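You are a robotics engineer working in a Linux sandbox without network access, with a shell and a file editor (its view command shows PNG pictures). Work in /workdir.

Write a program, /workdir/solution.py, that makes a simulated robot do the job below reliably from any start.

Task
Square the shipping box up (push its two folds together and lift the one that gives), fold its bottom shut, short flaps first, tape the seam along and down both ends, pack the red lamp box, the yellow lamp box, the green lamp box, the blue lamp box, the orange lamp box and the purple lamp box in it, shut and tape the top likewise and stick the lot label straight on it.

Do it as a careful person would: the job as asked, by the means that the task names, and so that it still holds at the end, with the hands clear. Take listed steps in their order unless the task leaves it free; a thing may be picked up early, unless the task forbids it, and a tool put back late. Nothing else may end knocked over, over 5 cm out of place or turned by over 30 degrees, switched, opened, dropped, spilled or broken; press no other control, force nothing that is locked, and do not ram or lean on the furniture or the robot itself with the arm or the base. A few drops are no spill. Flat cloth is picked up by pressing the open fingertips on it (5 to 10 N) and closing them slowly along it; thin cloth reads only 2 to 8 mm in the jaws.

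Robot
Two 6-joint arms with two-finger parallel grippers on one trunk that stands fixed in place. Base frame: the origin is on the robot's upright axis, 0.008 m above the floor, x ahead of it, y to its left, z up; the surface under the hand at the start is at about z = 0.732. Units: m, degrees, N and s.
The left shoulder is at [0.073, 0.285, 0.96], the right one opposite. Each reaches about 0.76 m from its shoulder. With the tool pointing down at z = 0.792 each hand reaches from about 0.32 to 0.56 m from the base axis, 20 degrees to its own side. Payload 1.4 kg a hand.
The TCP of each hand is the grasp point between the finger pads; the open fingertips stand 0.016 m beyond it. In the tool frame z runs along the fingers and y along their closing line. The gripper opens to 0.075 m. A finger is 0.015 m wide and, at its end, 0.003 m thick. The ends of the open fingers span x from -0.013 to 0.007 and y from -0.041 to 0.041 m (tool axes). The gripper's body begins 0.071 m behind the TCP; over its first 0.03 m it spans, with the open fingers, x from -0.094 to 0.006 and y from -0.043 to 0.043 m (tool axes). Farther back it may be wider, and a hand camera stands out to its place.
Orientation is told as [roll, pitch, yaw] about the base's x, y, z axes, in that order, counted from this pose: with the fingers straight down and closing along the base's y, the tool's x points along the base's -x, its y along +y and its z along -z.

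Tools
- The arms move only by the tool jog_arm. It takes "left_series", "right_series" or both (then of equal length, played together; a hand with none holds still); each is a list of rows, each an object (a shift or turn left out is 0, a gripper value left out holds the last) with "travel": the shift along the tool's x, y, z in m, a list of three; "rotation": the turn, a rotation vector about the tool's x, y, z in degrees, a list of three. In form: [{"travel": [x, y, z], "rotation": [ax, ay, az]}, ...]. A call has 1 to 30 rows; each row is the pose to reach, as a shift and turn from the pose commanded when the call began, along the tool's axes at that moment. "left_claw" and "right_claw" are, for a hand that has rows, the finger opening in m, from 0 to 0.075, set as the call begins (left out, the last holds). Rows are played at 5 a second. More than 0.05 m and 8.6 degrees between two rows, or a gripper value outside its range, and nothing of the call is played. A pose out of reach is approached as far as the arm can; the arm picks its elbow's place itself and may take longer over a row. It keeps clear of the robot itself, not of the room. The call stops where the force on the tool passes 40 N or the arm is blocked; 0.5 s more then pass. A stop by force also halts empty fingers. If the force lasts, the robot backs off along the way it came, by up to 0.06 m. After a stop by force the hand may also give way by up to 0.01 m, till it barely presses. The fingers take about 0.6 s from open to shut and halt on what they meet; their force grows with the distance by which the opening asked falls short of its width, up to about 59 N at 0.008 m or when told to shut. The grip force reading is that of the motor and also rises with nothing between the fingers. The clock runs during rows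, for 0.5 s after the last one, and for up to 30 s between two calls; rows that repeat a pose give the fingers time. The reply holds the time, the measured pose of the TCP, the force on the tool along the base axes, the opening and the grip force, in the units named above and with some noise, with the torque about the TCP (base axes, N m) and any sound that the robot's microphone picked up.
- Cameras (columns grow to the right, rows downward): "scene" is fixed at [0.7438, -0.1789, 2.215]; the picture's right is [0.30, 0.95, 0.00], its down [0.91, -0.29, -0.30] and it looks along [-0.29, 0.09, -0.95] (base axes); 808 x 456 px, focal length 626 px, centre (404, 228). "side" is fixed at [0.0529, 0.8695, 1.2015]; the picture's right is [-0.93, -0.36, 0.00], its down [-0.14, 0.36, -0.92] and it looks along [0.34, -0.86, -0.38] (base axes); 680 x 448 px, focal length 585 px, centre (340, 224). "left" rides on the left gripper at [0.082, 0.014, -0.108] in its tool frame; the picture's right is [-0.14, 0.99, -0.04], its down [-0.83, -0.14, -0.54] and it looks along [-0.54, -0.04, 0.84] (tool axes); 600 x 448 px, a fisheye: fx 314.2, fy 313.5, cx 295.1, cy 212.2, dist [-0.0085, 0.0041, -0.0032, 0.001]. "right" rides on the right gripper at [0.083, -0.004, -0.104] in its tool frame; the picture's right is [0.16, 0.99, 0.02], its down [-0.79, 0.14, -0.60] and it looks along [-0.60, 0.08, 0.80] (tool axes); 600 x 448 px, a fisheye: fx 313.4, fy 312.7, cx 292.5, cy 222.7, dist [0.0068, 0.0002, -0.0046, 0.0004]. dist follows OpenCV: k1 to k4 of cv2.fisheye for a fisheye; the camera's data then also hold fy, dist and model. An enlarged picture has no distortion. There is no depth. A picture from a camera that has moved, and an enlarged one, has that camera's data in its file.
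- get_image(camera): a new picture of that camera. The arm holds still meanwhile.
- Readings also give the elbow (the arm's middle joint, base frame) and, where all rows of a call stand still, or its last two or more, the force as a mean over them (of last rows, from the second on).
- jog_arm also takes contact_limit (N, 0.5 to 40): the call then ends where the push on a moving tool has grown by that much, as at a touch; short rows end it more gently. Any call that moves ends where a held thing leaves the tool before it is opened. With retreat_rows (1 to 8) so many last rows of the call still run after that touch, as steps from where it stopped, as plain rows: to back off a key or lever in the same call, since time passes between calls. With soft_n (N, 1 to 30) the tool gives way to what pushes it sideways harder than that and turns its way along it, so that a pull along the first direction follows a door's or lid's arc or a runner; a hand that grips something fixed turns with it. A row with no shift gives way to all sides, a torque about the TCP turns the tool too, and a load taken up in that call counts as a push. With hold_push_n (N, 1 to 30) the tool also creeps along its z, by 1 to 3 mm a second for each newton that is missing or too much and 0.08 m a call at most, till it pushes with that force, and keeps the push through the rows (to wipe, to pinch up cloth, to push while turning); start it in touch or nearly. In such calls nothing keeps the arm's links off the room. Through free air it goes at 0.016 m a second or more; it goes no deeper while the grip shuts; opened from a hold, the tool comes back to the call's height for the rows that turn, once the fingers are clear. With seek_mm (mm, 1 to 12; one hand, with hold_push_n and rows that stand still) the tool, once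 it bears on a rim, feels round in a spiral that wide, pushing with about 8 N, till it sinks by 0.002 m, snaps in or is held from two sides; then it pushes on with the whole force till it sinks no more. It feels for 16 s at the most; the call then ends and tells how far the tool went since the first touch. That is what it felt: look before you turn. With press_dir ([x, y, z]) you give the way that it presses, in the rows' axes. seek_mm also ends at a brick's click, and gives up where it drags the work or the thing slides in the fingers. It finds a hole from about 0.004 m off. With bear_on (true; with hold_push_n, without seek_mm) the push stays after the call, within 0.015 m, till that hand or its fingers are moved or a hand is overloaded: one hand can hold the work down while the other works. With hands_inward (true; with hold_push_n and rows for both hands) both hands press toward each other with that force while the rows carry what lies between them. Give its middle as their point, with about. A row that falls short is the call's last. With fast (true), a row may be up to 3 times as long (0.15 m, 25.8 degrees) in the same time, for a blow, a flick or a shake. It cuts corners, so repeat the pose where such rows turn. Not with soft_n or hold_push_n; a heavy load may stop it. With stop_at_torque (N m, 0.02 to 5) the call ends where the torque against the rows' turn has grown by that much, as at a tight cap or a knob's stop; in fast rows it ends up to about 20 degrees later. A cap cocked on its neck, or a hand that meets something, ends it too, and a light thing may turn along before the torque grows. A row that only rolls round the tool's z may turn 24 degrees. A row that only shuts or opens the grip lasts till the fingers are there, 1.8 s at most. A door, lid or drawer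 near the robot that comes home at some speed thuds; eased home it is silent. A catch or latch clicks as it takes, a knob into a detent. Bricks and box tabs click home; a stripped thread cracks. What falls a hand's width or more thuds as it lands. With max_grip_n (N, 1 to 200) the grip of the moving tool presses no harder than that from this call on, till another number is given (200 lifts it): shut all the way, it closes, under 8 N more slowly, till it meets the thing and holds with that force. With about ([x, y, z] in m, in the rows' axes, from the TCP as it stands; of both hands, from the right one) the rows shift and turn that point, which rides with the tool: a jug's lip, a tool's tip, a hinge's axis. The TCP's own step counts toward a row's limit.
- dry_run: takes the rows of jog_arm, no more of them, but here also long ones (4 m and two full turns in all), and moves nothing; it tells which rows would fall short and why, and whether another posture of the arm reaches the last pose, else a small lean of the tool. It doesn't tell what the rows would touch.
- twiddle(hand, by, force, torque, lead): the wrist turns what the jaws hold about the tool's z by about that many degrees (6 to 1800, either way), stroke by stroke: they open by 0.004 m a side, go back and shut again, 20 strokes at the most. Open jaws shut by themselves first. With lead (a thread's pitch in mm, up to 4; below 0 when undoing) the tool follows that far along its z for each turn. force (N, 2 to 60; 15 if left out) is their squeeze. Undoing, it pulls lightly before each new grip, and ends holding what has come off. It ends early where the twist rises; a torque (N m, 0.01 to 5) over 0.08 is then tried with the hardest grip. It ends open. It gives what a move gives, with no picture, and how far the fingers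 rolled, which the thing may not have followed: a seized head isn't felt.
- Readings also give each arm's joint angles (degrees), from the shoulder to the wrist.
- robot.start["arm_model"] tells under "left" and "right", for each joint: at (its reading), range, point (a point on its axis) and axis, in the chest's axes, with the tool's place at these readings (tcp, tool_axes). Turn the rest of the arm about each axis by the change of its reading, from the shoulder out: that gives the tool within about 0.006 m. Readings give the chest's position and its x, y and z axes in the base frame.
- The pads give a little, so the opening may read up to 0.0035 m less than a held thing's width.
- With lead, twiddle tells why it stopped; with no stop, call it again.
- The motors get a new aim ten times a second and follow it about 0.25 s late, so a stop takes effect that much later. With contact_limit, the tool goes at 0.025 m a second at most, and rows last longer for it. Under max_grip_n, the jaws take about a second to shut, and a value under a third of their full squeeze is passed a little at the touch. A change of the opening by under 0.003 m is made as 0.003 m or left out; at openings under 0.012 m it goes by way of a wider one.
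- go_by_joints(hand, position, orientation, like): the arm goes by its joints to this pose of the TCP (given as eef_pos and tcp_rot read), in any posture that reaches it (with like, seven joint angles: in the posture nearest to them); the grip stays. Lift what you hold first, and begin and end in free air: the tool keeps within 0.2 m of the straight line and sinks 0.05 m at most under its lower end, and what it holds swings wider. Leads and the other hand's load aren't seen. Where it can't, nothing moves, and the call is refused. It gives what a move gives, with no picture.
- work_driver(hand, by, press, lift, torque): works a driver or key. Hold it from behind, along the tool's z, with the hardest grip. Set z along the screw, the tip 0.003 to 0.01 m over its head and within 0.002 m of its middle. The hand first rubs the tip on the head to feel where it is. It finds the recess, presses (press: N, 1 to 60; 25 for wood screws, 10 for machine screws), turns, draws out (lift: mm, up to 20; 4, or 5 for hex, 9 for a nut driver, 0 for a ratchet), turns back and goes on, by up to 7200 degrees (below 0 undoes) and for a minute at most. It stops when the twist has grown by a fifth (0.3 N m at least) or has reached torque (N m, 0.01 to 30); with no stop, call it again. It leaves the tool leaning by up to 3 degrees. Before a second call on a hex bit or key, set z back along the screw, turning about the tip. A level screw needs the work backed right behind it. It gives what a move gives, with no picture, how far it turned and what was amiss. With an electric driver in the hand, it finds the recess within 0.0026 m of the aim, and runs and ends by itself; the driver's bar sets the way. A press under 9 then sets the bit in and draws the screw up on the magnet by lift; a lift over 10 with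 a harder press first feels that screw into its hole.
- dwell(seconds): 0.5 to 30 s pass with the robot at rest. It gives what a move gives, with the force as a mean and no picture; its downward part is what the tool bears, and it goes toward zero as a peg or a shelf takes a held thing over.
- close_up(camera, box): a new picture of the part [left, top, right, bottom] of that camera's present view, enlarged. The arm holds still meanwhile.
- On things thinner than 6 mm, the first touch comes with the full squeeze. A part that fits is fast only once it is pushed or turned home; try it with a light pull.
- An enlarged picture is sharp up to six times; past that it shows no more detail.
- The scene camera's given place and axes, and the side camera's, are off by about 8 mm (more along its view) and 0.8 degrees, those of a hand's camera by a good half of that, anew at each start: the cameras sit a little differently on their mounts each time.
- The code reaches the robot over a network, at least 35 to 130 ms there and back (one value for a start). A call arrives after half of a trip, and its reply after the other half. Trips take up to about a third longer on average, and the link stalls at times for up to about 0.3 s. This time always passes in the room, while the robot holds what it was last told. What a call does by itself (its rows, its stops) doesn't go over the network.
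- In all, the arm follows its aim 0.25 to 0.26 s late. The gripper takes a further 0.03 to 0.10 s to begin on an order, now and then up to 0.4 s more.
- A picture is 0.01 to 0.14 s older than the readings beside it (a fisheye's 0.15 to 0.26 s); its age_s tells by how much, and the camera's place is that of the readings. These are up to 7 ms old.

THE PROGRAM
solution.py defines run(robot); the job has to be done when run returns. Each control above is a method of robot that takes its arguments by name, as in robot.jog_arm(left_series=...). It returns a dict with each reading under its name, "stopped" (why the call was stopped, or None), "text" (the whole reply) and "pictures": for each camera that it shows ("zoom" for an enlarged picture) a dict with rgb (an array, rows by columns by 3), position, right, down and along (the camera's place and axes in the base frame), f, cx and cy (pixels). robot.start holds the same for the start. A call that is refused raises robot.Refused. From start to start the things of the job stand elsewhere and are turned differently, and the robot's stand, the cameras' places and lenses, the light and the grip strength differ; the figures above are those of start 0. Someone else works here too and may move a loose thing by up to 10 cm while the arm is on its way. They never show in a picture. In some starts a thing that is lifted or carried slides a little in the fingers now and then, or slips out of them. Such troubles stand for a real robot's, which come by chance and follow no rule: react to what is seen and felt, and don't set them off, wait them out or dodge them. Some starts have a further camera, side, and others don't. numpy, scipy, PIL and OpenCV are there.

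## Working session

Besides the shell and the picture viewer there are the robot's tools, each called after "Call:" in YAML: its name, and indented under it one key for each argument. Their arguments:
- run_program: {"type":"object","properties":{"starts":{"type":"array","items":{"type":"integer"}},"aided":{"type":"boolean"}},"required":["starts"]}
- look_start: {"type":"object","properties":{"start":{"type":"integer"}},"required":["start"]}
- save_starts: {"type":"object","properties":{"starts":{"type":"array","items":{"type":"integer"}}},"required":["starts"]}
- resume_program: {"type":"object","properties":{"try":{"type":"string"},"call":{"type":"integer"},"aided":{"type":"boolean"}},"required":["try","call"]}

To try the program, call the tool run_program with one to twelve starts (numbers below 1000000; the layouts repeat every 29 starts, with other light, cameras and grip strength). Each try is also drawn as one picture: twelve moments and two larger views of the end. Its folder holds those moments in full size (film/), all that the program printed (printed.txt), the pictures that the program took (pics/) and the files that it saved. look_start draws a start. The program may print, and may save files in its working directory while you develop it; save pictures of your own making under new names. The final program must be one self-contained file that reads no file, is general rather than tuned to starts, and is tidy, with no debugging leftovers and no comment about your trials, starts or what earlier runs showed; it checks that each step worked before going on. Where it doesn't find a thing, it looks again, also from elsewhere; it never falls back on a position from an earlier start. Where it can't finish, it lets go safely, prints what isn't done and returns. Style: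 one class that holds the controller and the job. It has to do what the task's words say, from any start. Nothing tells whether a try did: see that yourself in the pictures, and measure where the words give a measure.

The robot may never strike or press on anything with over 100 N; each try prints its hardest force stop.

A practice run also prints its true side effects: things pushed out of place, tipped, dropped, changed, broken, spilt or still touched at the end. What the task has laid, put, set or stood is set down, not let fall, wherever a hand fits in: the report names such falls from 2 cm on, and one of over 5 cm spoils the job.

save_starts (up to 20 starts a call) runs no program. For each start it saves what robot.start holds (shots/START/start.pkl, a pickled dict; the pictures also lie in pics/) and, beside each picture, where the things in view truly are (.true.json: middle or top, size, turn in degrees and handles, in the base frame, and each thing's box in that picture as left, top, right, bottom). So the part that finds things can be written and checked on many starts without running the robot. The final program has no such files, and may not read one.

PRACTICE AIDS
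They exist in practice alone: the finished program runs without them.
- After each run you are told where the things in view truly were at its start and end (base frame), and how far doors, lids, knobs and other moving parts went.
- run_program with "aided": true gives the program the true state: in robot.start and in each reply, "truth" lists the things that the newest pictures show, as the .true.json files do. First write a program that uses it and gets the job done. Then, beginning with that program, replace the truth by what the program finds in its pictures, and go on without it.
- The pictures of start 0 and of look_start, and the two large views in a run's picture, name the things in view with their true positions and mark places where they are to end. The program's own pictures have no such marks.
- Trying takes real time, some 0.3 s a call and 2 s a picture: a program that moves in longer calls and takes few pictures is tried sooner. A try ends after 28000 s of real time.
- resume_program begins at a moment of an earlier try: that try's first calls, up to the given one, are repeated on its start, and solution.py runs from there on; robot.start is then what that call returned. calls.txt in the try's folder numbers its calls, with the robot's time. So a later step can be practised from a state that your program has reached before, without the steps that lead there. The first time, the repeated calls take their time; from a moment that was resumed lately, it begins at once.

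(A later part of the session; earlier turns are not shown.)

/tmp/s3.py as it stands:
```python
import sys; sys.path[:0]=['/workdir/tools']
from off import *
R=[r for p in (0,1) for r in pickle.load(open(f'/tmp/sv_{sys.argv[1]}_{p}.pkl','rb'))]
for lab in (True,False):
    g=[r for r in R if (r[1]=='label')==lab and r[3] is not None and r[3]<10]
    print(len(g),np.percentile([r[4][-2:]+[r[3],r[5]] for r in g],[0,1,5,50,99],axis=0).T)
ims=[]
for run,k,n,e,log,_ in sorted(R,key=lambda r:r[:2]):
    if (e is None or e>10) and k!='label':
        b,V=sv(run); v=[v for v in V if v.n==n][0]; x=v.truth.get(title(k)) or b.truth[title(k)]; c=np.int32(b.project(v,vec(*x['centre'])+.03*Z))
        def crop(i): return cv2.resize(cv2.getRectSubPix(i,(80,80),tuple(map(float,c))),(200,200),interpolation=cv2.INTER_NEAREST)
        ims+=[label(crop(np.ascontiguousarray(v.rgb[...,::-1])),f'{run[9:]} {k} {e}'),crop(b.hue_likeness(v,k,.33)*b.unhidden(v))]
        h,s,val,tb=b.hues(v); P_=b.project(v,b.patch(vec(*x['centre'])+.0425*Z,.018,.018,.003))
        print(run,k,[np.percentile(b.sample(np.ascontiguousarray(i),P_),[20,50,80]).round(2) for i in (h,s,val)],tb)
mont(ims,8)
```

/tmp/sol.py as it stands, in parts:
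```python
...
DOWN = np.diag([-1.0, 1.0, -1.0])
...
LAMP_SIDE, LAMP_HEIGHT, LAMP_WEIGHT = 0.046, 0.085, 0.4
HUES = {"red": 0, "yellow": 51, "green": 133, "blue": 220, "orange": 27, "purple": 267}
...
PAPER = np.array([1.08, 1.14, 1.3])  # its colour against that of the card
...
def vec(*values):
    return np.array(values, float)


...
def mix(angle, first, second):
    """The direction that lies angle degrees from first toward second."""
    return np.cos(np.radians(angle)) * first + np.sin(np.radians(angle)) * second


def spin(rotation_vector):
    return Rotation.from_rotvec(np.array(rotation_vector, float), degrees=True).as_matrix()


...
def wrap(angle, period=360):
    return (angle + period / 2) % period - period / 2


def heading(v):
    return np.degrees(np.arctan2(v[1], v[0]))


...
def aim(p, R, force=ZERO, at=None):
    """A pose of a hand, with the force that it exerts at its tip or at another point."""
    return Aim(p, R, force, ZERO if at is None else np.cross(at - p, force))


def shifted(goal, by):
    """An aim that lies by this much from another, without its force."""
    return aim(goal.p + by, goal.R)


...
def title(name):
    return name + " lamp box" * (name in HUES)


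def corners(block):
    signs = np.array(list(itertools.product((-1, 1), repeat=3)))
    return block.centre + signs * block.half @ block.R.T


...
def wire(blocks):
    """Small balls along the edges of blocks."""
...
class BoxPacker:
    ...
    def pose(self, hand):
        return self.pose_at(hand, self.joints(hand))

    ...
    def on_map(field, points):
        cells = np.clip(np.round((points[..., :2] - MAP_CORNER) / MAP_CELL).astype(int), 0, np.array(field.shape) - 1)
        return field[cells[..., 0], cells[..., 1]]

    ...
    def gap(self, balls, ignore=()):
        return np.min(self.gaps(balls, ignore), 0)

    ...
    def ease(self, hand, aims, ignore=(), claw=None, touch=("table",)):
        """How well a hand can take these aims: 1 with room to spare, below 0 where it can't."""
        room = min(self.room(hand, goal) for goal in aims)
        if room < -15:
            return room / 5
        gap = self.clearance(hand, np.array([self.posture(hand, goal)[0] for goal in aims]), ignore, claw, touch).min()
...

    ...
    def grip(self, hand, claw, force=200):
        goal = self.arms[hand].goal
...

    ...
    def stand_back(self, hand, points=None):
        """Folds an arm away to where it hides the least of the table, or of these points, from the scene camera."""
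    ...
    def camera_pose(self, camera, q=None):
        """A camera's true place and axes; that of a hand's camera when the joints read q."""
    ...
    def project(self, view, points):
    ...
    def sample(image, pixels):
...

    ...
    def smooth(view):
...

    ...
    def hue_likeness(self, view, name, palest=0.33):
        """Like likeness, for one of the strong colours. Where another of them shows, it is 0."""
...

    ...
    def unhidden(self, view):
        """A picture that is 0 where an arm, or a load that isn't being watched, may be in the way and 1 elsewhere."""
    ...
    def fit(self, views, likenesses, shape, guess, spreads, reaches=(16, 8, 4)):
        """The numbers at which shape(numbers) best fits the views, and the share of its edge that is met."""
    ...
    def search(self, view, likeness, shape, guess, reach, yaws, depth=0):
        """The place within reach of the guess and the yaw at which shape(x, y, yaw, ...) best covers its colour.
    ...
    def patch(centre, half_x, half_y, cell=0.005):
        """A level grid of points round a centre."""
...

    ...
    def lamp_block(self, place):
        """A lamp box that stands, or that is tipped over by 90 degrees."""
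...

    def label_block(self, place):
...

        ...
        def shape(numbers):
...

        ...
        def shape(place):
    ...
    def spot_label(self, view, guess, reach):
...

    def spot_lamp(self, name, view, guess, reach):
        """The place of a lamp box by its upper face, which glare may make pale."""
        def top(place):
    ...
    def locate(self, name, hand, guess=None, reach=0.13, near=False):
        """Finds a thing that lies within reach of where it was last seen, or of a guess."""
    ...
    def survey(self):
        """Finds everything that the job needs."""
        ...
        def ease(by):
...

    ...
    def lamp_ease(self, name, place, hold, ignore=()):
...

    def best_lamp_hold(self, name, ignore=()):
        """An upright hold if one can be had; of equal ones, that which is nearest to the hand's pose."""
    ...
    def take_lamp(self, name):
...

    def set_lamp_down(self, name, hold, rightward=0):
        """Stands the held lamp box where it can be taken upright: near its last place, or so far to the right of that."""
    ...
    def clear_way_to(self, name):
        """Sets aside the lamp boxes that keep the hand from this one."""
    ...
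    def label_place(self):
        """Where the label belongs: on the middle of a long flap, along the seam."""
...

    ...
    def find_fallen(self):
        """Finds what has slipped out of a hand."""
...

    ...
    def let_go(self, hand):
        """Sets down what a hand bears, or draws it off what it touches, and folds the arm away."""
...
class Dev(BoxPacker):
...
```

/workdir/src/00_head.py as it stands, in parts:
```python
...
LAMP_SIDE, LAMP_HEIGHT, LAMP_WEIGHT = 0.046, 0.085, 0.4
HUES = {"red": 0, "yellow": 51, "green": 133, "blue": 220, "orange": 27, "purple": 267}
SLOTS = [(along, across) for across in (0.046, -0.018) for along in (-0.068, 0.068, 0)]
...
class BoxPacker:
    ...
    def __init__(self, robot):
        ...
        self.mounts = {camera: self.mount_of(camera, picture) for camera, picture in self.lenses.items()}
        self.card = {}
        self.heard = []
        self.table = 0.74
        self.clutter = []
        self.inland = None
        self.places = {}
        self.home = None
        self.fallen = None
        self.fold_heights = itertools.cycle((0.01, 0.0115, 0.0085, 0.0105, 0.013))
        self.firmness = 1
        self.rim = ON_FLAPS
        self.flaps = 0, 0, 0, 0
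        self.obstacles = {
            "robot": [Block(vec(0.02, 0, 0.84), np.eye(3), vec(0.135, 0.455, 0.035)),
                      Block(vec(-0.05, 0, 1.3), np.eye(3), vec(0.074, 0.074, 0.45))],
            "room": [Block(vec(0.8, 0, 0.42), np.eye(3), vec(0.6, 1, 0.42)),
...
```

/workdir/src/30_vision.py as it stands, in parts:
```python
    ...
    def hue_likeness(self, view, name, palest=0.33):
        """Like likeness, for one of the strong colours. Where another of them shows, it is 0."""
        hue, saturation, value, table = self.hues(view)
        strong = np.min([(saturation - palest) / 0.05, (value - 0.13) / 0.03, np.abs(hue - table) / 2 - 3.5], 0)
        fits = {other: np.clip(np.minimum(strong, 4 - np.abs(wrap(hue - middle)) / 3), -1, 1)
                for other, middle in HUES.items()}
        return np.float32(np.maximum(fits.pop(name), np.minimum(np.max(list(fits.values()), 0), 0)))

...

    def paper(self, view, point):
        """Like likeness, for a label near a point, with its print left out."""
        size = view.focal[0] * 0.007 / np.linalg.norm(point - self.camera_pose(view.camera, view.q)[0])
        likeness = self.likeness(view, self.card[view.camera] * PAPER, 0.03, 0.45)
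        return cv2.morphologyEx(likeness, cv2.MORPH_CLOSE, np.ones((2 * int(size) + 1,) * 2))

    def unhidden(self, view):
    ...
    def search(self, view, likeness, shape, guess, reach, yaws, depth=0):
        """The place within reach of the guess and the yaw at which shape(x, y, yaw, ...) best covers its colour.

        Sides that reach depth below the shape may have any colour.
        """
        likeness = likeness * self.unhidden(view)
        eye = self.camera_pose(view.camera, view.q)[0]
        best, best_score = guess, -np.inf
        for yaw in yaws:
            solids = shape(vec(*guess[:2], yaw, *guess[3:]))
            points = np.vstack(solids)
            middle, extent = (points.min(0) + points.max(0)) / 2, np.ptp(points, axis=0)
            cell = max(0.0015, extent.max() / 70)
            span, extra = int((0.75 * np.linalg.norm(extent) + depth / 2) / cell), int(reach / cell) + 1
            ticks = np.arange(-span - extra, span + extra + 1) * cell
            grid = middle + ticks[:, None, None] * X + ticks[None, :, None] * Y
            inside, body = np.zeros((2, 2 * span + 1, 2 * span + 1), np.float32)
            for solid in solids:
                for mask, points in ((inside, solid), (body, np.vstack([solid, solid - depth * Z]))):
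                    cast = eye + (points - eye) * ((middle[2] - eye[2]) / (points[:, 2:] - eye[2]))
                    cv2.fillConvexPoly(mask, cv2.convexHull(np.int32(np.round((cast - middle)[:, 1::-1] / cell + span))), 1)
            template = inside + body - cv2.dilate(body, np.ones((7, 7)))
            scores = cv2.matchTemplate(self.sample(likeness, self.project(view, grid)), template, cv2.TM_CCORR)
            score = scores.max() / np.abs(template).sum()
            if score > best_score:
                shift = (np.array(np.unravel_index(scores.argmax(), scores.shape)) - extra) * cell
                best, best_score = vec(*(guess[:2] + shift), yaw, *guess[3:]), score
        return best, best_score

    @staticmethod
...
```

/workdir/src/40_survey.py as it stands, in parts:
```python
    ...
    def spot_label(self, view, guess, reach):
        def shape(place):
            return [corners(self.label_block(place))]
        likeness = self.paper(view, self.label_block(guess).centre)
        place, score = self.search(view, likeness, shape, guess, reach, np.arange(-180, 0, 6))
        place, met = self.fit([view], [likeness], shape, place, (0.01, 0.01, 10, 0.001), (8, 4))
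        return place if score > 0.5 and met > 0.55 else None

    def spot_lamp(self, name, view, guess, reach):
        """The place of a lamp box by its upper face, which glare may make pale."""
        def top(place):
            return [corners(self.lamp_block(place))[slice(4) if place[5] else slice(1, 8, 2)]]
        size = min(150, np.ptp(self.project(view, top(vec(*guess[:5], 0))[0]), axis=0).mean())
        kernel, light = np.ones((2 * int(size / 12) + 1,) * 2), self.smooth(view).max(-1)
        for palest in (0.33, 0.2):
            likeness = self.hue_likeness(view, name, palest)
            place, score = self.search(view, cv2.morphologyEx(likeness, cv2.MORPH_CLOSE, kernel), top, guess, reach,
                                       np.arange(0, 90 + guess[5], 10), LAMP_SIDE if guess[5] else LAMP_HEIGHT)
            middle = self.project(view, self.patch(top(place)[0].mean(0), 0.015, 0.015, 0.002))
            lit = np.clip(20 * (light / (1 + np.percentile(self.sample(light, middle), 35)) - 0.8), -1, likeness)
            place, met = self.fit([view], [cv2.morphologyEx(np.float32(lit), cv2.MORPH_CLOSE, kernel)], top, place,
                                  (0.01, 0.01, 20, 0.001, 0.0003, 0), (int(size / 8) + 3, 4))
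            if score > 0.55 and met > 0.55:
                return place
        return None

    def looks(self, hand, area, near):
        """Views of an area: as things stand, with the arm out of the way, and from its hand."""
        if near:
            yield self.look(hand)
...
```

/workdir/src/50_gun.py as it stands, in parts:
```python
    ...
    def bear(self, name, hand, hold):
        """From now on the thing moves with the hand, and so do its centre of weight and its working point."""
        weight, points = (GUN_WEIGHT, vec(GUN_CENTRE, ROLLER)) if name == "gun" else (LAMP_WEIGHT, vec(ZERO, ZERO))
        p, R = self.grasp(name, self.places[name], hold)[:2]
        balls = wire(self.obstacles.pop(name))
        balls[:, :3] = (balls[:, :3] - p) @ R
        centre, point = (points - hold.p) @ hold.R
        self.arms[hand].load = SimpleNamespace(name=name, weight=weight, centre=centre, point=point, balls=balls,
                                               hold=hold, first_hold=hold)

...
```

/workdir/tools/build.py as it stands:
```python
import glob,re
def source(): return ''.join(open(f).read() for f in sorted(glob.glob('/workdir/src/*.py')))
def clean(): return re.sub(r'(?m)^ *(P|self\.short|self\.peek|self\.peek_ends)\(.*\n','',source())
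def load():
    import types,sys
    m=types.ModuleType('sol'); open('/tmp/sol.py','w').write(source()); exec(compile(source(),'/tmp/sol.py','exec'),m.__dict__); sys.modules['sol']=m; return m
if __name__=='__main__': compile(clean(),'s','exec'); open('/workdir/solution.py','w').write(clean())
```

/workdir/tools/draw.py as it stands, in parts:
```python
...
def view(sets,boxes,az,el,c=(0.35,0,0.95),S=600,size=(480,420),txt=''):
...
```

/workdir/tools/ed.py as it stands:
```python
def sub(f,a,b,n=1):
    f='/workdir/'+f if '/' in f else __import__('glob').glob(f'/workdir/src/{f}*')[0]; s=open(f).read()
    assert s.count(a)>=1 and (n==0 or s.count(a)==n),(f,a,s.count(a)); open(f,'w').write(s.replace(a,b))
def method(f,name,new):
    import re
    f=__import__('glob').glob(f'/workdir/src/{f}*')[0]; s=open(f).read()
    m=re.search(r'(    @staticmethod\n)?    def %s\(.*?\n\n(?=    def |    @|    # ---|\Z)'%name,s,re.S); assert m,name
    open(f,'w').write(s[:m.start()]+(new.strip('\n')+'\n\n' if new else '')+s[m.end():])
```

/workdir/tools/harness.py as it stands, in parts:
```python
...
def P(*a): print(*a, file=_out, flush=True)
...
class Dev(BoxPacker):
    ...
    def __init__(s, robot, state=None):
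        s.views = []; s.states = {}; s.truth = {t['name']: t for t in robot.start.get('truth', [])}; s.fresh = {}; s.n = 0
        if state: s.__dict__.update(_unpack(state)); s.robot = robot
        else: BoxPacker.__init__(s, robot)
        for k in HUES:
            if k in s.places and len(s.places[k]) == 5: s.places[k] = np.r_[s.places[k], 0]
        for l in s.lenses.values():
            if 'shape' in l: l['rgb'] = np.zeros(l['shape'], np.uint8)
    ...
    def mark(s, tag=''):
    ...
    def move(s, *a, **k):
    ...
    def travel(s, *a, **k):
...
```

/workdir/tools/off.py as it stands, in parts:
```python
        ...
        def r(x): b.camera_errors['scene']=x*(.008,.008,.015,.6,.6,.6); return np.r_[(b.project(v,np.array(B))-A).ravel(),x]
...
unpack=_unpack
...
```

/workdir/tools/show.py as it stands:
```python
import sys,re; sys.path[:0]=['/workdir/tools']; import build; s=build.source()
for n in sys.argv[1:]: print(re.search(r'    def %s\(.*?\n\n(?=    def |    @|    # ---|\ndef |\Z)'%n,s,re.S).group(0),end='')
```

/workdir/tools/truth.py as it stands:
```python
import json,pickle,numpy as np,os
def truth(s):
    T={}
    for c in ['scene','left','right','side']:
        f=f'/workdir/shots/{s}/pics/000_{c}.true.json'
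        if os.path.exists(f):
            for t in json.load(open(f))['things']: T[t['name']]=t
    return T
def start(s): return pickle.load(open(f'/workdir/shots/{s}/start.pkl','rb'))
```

```bash
cd /workdir; cat > /tmp/f2.py <<'E'
import sys; sys.path[:0]=['/workdir/tools']
from ed import *
sub('00','HUES = {"red": 0, "yellow": 51, "green": 133, "blue": 220, "orange": 27, "purple": 267}',
 'HUES = {"red": (-15, 15), "yellow": (39, 67), "green": (113, 147), "blue": (208, 238), "orange": (15, 39), "purple": (238, 290)}')
sub('30','''        fits = {other: np.clip(np.minimum(strong, 4 - np.abs(wrap(hue - middle)) / 3), -1, 1)
                for other, middle in HUES.items()}''','''        fits = {other: np.clip(np.minimum(strong, (high - low) / 6 - np.abs(wrap(hue - (low + high) / 2)) / 3), -1, 1)
                for other, (low, high) in HUES.items()}''')
sub('30','''    def paper(self, view, point):
        """Like likeness, for a label near a point, with its print left out."""
        size = view.focal[0] * 0.007 / np.linalg.norm(point - self.camera_pose(view.camera, view.q)[0])
        likeness = self.likeness(view, self.card[view.camera] * PAPER, 0.03, 0.45)
        return cv2.morphologyEx(likeness, cv2.MORPH_CLOSE, np.ones((2 * int(size) + 1,) * 2))
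''','''    def scale(self, view, point):
        """How many pixels a metre makes near a point."""
        return view.focal[0] / np.linalg.norm(point - self.camera_pose(view.camera, view.q)[0])

    def paper(self, view, point):
        """Like likeness, for a label near a point, with its print left out."""
        likeness = self.likeness(view, self.card[view.camera] * PAPER, 0.03, 0.45)
        return cv2.morphologyEx(likeness, cv2.MORPH_CLOSE, np.ones((2 * int(0.007 * self.scale(view, point)) + 1,) * 2))

    def small_patches(self, view, likeness, point):
        """A likeness without the patches that are far too large to be a small thing near a point."""
        _, patches, bounds, _ = cv2.connectedComponentsWithStats(np.uint8(likeness * self.unhidden(view) > 0))
        large = np.hypot(*bounds[:, 2:4].T) > 0.28 * self.scale(view, point)
        return np.where(large[patches], -np.abs(likeness), likeness)
''')
sub('30','''        Sides that reach depth below the shape may have any colour.''','''        Sides that reach depth below the shape may have any colour: they only tip the balance.''')
sub('30','''        best, best_score = guess, -np.inf
        for yaw in yaws:''','''        finds = []
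        for yaw in yaws:''')
sub('30','''            scores = cv2.matchTemplate(self.sample(likeness, self.project(view, grid)), template, cv2.TM_CCORR)
            score = scores.max() / np.abs(template).sum()
            if score > best_score:
                shift = (np.array(np.unravel_index(scores.argmax(), scores.shape)) - extra) * cell
                best, best_score = vec(*(guess[:2] + shift), yaw, *guess[3:]), score
        return best, best_score
''','''            level = self.sample(likeness, self.project(view, grid)) / np.abs(template).sum()
            scores = ranks = cv2.matchTemplate(level, template, cv2.TM_CCORR)
            if depth:
                ranks = scores + cv2.matchTemplate(np.maximum(level, 0), 0.5 * (body - inside), cv2.TM_CCORR)
            best = np.unravel_index(ranks.argmax(), ranks.shape)
            finds.append((ranks[best], vec(*(guess[:2] + (np.array(best) - extra) * cell), yaw, *guess[3:]), scores[best]))
        return max(finds, key=lambda find: find[0])[1:]
''')
sub('40','''        likeness = self.paper(view, self.label_block(guess).centre)
        place, score = self.search(view, likeness, shape, guess, reach, np.arange(-180, 0, 6))''','''        centre = self.label_block(guess).centre
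        likeness = self.paper(view, centre)
        place, score = self.search(view, self.small_patches(view, likeness, centre), shape, guess, reach, np.arange(-180, 0, 6))''')
sub('40','''            place, score = self.search(view, cv2.morphologyEx(likeness, cv2.MORPH_CLOSE, kernel), top, guess, reach,
                                       np.arange(0, 90 + guess[5], 10), LAMP_SIDE if guess[5] else LAMP_HEIGHT)''',
'''            patches = self.small_patches(view, cv2.morphologyEx(likeness, cv2.MORPH_CLOSE, kernel), top(guess)[0][0])
            place, score = self.search(view, patches, top, guess, reach, np.arange(0, 90 + guess[5], 10),
                                       LAMP_SIDE if guess[5] else LAMP_HEIGHT)''')
E
./py /tmp/f2.py; (./py tools/survey_eval.py b 0 > /tmp/sa0.txt &  ./py tools/survey_eval.py b 1 > /tmp/sa1.txt; wait); cat /tmp/sa0.txt /tmp/sa1.txt | sort; ./py /tmp/s3.py b | head -8
```

```text
122_start129 yellow 61 None [0.35, 0.0, 0.36, 0.35]
123_start154 green 61 None [0.8, 0.5, 0.8, 0.45]
131_start183 green 61 None [0.82, 0.5, 0.82, 0.5]
143_start225 yellow 61 None [0.69, 0.3, 0.68, 0.3]
144_start232 label 60 7.1 [0.92, 1.0]
145_start243 blue 61 None [0.77, 0.5, 0.77, 0.5]
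145_start244 red 61 None [0.37, 0.0, 0.37, 0.0]
139 [[0.68   0.7256 0.84   0.9    0.9362]
 [0.93   0.94   0.94   1.     1.    ]
 [0.5    0.576  1.1    3.3    6.596 ]
 [0.3418 0.3442 0.3515 0.414  0.5438]]
828 [[0.61   0.72   0.79   0.89   0.96  ]
 [0.6    0.65   0.737  0.95   1.    ]
 [0.1    0.2    0.6    2.1    6.046 ]
 [0.2373 0.2453 0.2506 0.2919 0.3836]]
```

```bash
cd /workdir; cat > tools/late_eval.py <<'E'
"""late_eval.py SRC PART: lamp and label finders on the views after the survey"""
import sys; sys.path[:0]=['/workdir/tools']
import build,glob; build.source=lambda:''.join(open(f).read() for f in sorted(glob.glob(sys.argv[1]+'/*.py')))
from off import *
R=[]
for d in sorted(glob.glob('/workdir/runs/14[3-6]_*')):
    run=d.split('/')[-1]; L=pickle.load(open(d+'/log.pkl','rb')); S=L['states']; V=unpack(L['views'])
    if 's1' not in S: continue
    F=sorted([f for f in glob.glob(d+'/pics/*.png') if '/000_' not in f],key=lambda f:int(f.split('/')[-1].split('_')[0]))[-len(V):]
    for v,f in zip(V,F):
        lamp=v.camera=='right' and S.get('s7',1e9)<v.n<S.get('s14',1e9); lab=v.n>S.get('s18',1e9)
        if not(lamp or lab): continue
        b=Dev(SimpleNamespace(start={}),pickle.loads(zlib.decompress(S[v.n]))); v.rgb=cv2.imread(f)[...,::-1].copy(); log=[]
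        for m in ('search','fit'): setattr(b,m,lambda *a,m=m,**k:(lambda r:(log.append(round(float(r[1]),2)),r)[1])(getattr(BoxPacker,m)(b,*a,**k)))
        if lamp:
            k=min(HUES.keys()&b.obstacles.keys(),key=lambda k:np.linalg.norm(b.places[k][:2]-b.pose('right').p[:2])); x=b.truth.get(title(k)); p=b.spot_lamp(k,v,b.places[k],.13)
        else:
            x=b.truth.get('lot label'); z=x['centre'][2]-b.table
            if v.camera!='scene' or np.linalg.norm(b.project(v,vec(*x['centre']))-vec(*v.rgb.shape[1::-1])/2)>120 or z>.125: continue
            k='label' if z<.09 else 'stuck'; p=b.spot_label(v,*((b.places['label'],.13) if z<.09 else (b.label_place(),.04)))
        if not x: continue
        e=None if p is None else round(1000*np.linalg.norm(p[:2]-x['centre'][:2]),1); R.append((k if lab else 'lamp',e,log))
        if e is None or e>9: print(run,k,v.n,e,log,flush=True)
for k in ('lamp','label','stuck'):
    g=[r[2][-2:]+[r[1]] for r in R if r[0]==k and r[1] is not None]; print(k,len(g),np.percentile(g,[0,2,10,50,90],axis=0).T)
E
(./py tools/late_eval.py /tmp/src_146 > /tmp/la0.txt &  ./py tools/late_eval.py /workdir/src > /tmp/la1.txt; wait); cat /tmp/la0.txt; echo; cat /tmp/la1.txt
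```

```text
143_start197 purple 415 None [0.71, 0.52, 0.72, 0.52]
143_start230 purple 366 None [0.5, 1.0, 0.5, 1.0]
144_start228 purple 385 None [0.84, 0.5, 0.84, 0.5]
144_start229 purple 374 None [0.79, 0.52, 0.79, 0.52]
144_start229 stuck 540 None [0.28, 0.24]
144_start232 stuck 509 None [0.77, 0.45]
144_start233 green 332 None [0.49, 0.82, 0.5, 0.82]
144_start235 orange 334 41.8 [0.52, 0.65, 0.55, 0.57]
144_start235 orange 337 None [0.82, 0.39, 0.82, 0.39]
144_start235 purple 361 None [0.26, 0.0, 0.26, 0.0]
144_start239 purple 353 13.0 [0.86, 0.7]
145_start231 orange 361 None [0.85, 0.54, 0.85, 0.54]
145_start235 stuck 574 None [0.49, 0.0]
145_start235 stuck 576 None [0.5, 0.0]
145_start235 stuck 580 None [0.37, 0.13]
145_start240 green 302 9.1 [0.76, 1.0]
145_start245 blue 365 9.3 [0.8, 0.69]
145_start247 green 293 None [0.53, 0.31, 0.52, 0.55]
145_start247 green 299 None [0.45, 0.76, 0.45, 0.76]
145_start247 purple 375 None [0.76, 0.52, 0.76, 0.52]
145_start249 purple 373 None [0.9, 0.55, 0.9, 0.55]
145_start249 stuck 576 9.1 [0.72, 0.67]
145_start249 stuck 577 9.5 [0.7, 0.7]
146_start255 red 314 11.0 [0.67, 0.66]
146_start255 blue 401 None [0.38, 1.0, 0.38, 1.0]
146_start260 yellow 309 None [0.15, 0.0, 0.15, 0.0]
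146_start260 yellow 313 None [0.18, 0.0, 0.18, 0.0]
146_start260 yellow 317 None [0.12, 0.0, 0.12, 0.0]
146_start260 yellow 321 None [0.21, 0.0, 0.21, 0.0]
146_start260 yellow 325 None [0.11, 0.0, 0.11, 0.0]
146_start260 yellow 366 None [0.21, 0.0, 0.21, 0.0]
146_start260 yellow 376 None [0.23, 0.0, 0.23, 0.0]
lamp 333 [[0.55   0.72   0.8    0.89   0.94  ]
 [0.57   0.6164 0.72   0.98   1.    ]
 [0.4    0.8    1.5    3.1    5.88  ]]
label 60 [[0.85   0.8554 0.899  0.92   0.94  ]
 [0.91   0.93   0.959  1.     1.    ]
 [0.8    1.018  1.2    2.95   5.04  ]]
stuck 78 [[0.52   0.6908 0.777  0.84   0.91  ]
 [0.66   0.6754 0.69   0.7    1.    ]
 [0.1    0.3    0.57   1.7    3.13  ]]

143_start230 purple 366 None [0.52, 1.04, 0.52, 1.04]
144_start229 stuck 540 None [0.28, 0.24]
144_start232 stuck 509 None [0.77, 0.45]
144_start235 orange 334 None [0.52, 0.65, 0.55, 0.56]
144_start235 orange 337 None [0.79, 0.48, 0.81, 0.37]
144_start235 purple 361 None [0.26, 0.0, 0.26, 0.0]
144_start236 purple 404 None [0.88, 0.51, 0.88, 0.51]
144_start239 purple 353 13.0 [0.89, 0.7]
144_start239 purple 356 None [0.84, 0.47, 0.84, 0.47]
145_start231 orange 361 None [0.85, 0.54, 0.85, 0.54]
145_start235 stuck 574 None [0.49, 0.0]
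145_start235 stuck 576 None [0.5, 0.0]
145_start235 stuck 580 None [0.37, 0.13]
145_start240 green 302 9.1 [0.75, 1.0]
145_start245 blue 365 9.3 [0.8, 0.71]
145_start249 purple 373 None [0.92, 0.55, 0.92, 0.55]
145_start249 stuck 576 9.1 [0.72, 0.67]
145_start249 stuck 577 9.5 [0.7, 0.7]
146_start255 red 314 10.9 [0.67, 0.66]
146_start255 blue 401 None [0.38, 1.0, 0.38, 1.0]
146_start260 yellow 309 None [0.15, 0.0, 0.15, 0.0]
146_start260 yellow 313 None [0.18, 0.0, 0.18, 0.0]
146_start260 yellow 317 None [0.12, 0.0, 0.12, 0.0]
146_start260 yellow 321 None [0.21, 0.0, 0.21, 0.0]
146_start260 yellow 325 None [0.11, 0.0, 0.11, 0.0]
146_start260 yellow 366 None [0.21, 0.0, 0.21, 0.0]
146_start260 yellow 376 None [0.23, 0.0, 0.23, 0.0]
lamp 337 [[0.64   0.7344 0.81   0.9    0.94  ]
 [0.56   0.6172 0.736  0.98   1.    ]
 [0.4    0.8    1.5    3.1    5.7   ]]
label 60 [[0.85   0.8554 0.899  0.92   0.94  ]
 [0.91   0.93   0.959  1.     1.    ]
 [0.8    1.018  1.2    2.95   5.04  ]]
stuck 78 [[0.52   0.6908 0.777  0.84   0.91  ]
 [0.66   0.6754 0.69   0.7    1.    ]
 [0.1    0.3    0.57   1.7    3.13  ]]
```

View /workdir/view/a.png

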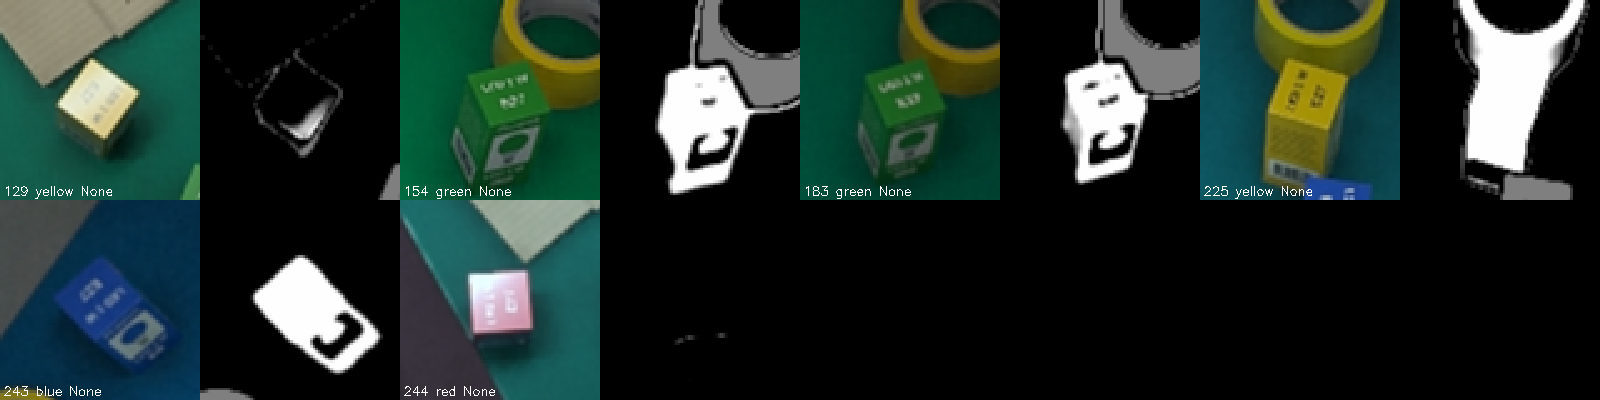

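```bash
cd /workdir; cat > /tmp/f3.py <<'E'
import sys; sys.path[:0]=['/workdir/tools']
from ed import *
sub('40','return place if score > 0.5 and met > 0.55 else None','return place if score > 0.5 and met > 0.62 else None')
E
./py /tmp/f3.py; cat tools/dev.py; cat dev/d4.py; cat dev/d70.py; ./py tools/show.py pack take_lamp set_lamp_down clear_way_to | head -90; grep "==" runs/146_start250/out.txt | head -12
```

```text
"""dev.py script [runprefix call|tag]: builds solution.py = src + harness + dev/script.py"""
import sys,glob,pickle,base64,os; sys.path[:0]=['/workdir/tools']; import build
def text(script,state=None):
    return build.source()+open('/workdir/tools/harness.py').read()+f'STATE={state and base64.b64encode(state)!r}\n'+(open('/workdir/tools/logs.py').read() if os.path.exists('/workdir/tools/logs.py') else '')+open(f'/workdir/dev/{script}.py').read()
def getstate(run,key):
    d=glob.glob(f'/workdir/runs/{run}')+glob.glob(f'/workdir/runs/{run}*'); S=pickle.load(open(d[0]+'/log.pkl','rb'))['states']; n=int(key) if str(key).isdigit() else S[key]
    return d[0],n,S[n]
if __name__=='__main__':
    st=None
    if len(sys.argv)>2: d,n,st=getstate(*sys.argv[2:4]); print(d,n)
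    open('/workdir/solution.py','w').write(text(sys.argv[1],st))
def main(s):
    if s.rim is None: s.rim=ON_FLAPS; s.flaps=0,0,0,0
    if not hasattr(s,'home'): s.home=vec(.579,.2336,25.2)
    s.done=getattr(s,'done',0)
    for i,(what,*step) in list(enumerate(s.steps()))[s.done:UNTIL]:
        t=time.process_time(); s.see_through(*step); s.done=i+1; s.mark(f's{i+1}'); P('   done:',what,'cpu',round(time.process_time()-t))
def main(s):
    place=s.places['box']; hand='left'
    s.move({hand: [shifted(s.pose(hand), up * Z) for up in (0, 0.11)]}); s.follow_box(); s.short('lifted')
    ss=s.short_stroke; s.short_stroke=lambda f,firm=1,bent=False: ss(f,firm+.2,True)
    s.crease_short_flap('left',RIGHT_FLAP,place); s.peek('off',camera='scene'); del s.short_stroke
    def pack(self, name, slot):
        """Stands a lamp box in its slot. One that can't be taken upright is first brought to where it can."""
        self.clear_way_to(name)
        for _ in range(3):
            hold = self.take_lamp(name)
            if hold.R[2, 2] < -0.99:
                break
            self.set_lamp_down(name, hold)
        self.expect(self.arms["right"].load, f"the right hand gets no upright hold of the {title(name)}")
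        side, height = self.places[name][3:5]
        way = self.way_in(slot, hold, height)
        self.travel("right", self.on_box(way[0]))
        self.insist(partial(self.lower_into_box, way), f"the {title(name)} doesn't go in")
        self.release("right", side + 0.01)
        self.work({"right": [shifted(way[-1], 0.03 * Z), way[2], shifted(way[1], 0.02 * Z)]}, 0.02)

    def take_lamp(self, name):
        side = self.places[name][3]
        return self.insist(partial(self.take, name, "right", partial(self.best_lamp_hold, name), side, 0.016, 12),
                           f"the hand gets no hold of the {title(name)}")

    def set_lamp_down(self, name, hold, rightward=0):
        """Stands the held lamp box where it can be taken upright: near its last place, or so far to the right of that."""
        def place_of(numbers):
            return vec(*numbers, *last[3:5], 0)

        def score(numbers):
            place = place_of(numbers)
            free = min(1, self.on_map(self.inland, place) / 0.02 - 2.5, self.gap(wire([self.lamp_block(place)]), ["table"]) / 0.03)
            if free < 0.5:
                return free - 9
            upright = max(self.lamp_ease(name, place, other) for other in self.lamp_holds(place[4], [0]))
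            return free + min(upright, self.lamp_ease(name, place, hold)) - np.linalg.norm((place - last)[:2] + (0, rightward))

        last = self.places[name]
        bounds = [(0.3, 0.56), (-0.55, -0.1 - rightward), (-180, 180)]
        self.set_down("right", place_of(self.choose(score, bounds, 7, 16)), last[3] + 0.016)

    def clear_way_to(self, name):
        """Sets aside the lamp boxes that keep the hand from this one."""
        place = self.locate(name, "right")
        if self.lamp_ease(name, place, self.best_lamp_hold(name)) < 0.4:
            goal = self.grasp(name, place, self.best_lamp_hold(name, HUES))
            hand = self.balls("right", self.posture("right", goal)[0], place[3] + 0.016)
            for other in sorted(HUES.keys() & self.obstacles.keys() - {name}, key=lambda other: self.places[other][0]):
                if block_gap(hand, self.obstacles[other][0]) < 0.012:
                    self.set_aside(other)

== [77] t=126.4 s1
== [93] t=171.5 s2
== [152] t=318.6 s3
== [162] t=357.5 s4
== [192] t=435.7 s5
== [265] t=568.0 s6
== [277] t=596.0 s7
== [288] t=619.6 s8
== [304] t=650.1 s9
== [322] t=685.8 s10
== [341] t=725.7 s11
== [357] t=757.0 s12
```

```bash
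cd /workdir; cat > /tmp/f4.py <<'E'
import sys; sys.path[:0]=['/workdir/tools']
from ed import *
method('40','spot_lamp','''
    def spot_lamp(self, name, view, guess, reach):
        """The place of a lamp box by its upper face, which glare may make pale. One that fell may lie on its side."""
        def top(place):
            return [corners(self.lamp_block(place))[slice(4) if place[5] else slice(1, 8, 2)]]
        size = min(150, np.ptp(self.project(view, top(vec(*guess[:5], 0))[0]), axis=0).mean())
        light = self.smooth(view).max(-1)
        for tipped, palest in itertools.product((90, 0) if name in self.fallen else [0], (0.33, 0.2)):
            kernel = np.ones((2 * int(size / (5 if tipped else 12)) + 1,) * 2)
            likeness = self.hue_likeness(view, name, palest)
            patches = self.small_patches(view, cv2.morphologyEx(likeness, cv2.MORPH_CLOSE, kernel), top(guess)[0][0])
            place, score = self.search(view, patches, top, vec(*guess[:5], tipped), reach, np.arange(0, 90 + tipped, 10),
                                       LAMP_SIDE if tipped else LAMP_HEIGHT)
            middle = self.project(view, self.patch(top(place)[0].mean(0), 0.015, 0.015, 0.002))
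            lit = np.clip(20 * (light / (1 + np.percentile(self.sample(light, middle), 35)) - 0.8), -1, likeness)
            place, met = self.fit([view], [cv2.morphologyEx(np.float32(lit), cv2.MORPH_CLOSE, kernel)], top, place,
                                  (0.01, 0.01, 20, 0.001, 0.0003, 0), (int(size / 8) + 3, 4))
            if score > 0.55 and met > 0.55:
                return place
        return None
''')
sub('00','self.fallen = None','self.fallen = ()')
sub('50','''        balls = wire(self.obstacles.pop(name))
''','''        balls, self.fallen = wire(self.obstacles.pop(name)), ()
''')
sub('tools/harness.py','''        for k in HUES:
            if k in s.places and len''','''        s.fallen = getattr(s, 'fallen', None) or ()
        for k in HUES:
            if k in s.places and len''')
E
./py /tmp/f4.py; grep -n "fallen" src/*.py | cut -c1-150; cat > dev/d71.py <<'E'
def main(s):
    s.survey(); s.mark('s1'); rng=np.random.default_rng(int(s.table*1e6))
    for name in sorted(HUES,key=lambda k:s.places[k][0]):
        try:
            s.locate(name,'right'); hold=s.take_lamp(name)
            C=[vec(rng.uniform(.33,.52),rng.uniform(-.5,-.1),0) for _ in range(300)]
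            c=max(C,key=lambda c:min(.09,s.gap(np.array([[*c[:2],s.table+.02,0]]),['table']),s.on_map(s.inland,c)-.02))
            p=s.pose('right'); R=spin(heading(c-s.arms['right'].base)*Z)@DOWN
            G=[aim(vec(*c[:2],s.table+.085),spin(48*mix(a,X,Y))@R) for a in rng.uniform(0,360,12)]; G=[shifted(g,-.03*g.R[:,2]*(1,1,0)) for g in G]
            s.travel('right',max(G,key=lambda g:min(.7,s.ease('right',[g]))))
            s.arms['right'].load=None; s.grip('right',.075); s.fallen='right',name
            s.move({'right':[shifted(s.arms['right'].goal,.08*Z)]})
            s.find_fallen(); t=s.truth[title(name)]; P('FOUND',s.n,name,s.places[name],t['centre'],t['yaw'],t.get('tilt'))
            if s.places[name][5]:
                s.clear_way_to(name); P('  ease',s.lamp_ease(name,s.places[name],s.best_lamp_hold(name)))
                hold=s.take_lamp(name); P('  took',s.n,s.places[name]); s.set_lamp_down(name,hold); s.stand_back('right'); s.locate(name,'right')
                t=s.truth[title(name)]; P('  stood',s.n,s.places[name],t['centre'],t['yaw'],t.get('tilt'))
        except Exception as e:
            P('  FAIL',s.n,e); s.let_go('right')
E
./py tools/dev.py d71
```

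```text
src/00_head.py:177:        self.fallen = ()
src/20_motion.py:93:                self.fallen, arm.load = (hand, arm.load.name), None
src/40_survey.py:56:        for tipped, palest in itertools.product((90, 0) if name in self.fallen else [0], (0.33, 0.2)):
src/50_gun.py:59:        balls, self.fallen = wire(self.obstacles.pop(name)), ()
src/90_job.py:21:    def find_fallen(self):
src/90_job.py:23:        hand, name = self.fallen
src/90_job.py:35:                P("   FALLEN", self.fallen, self.pose(self.fallen[0]).p)
src/90_job.py:36:                self.find_fallen()
```

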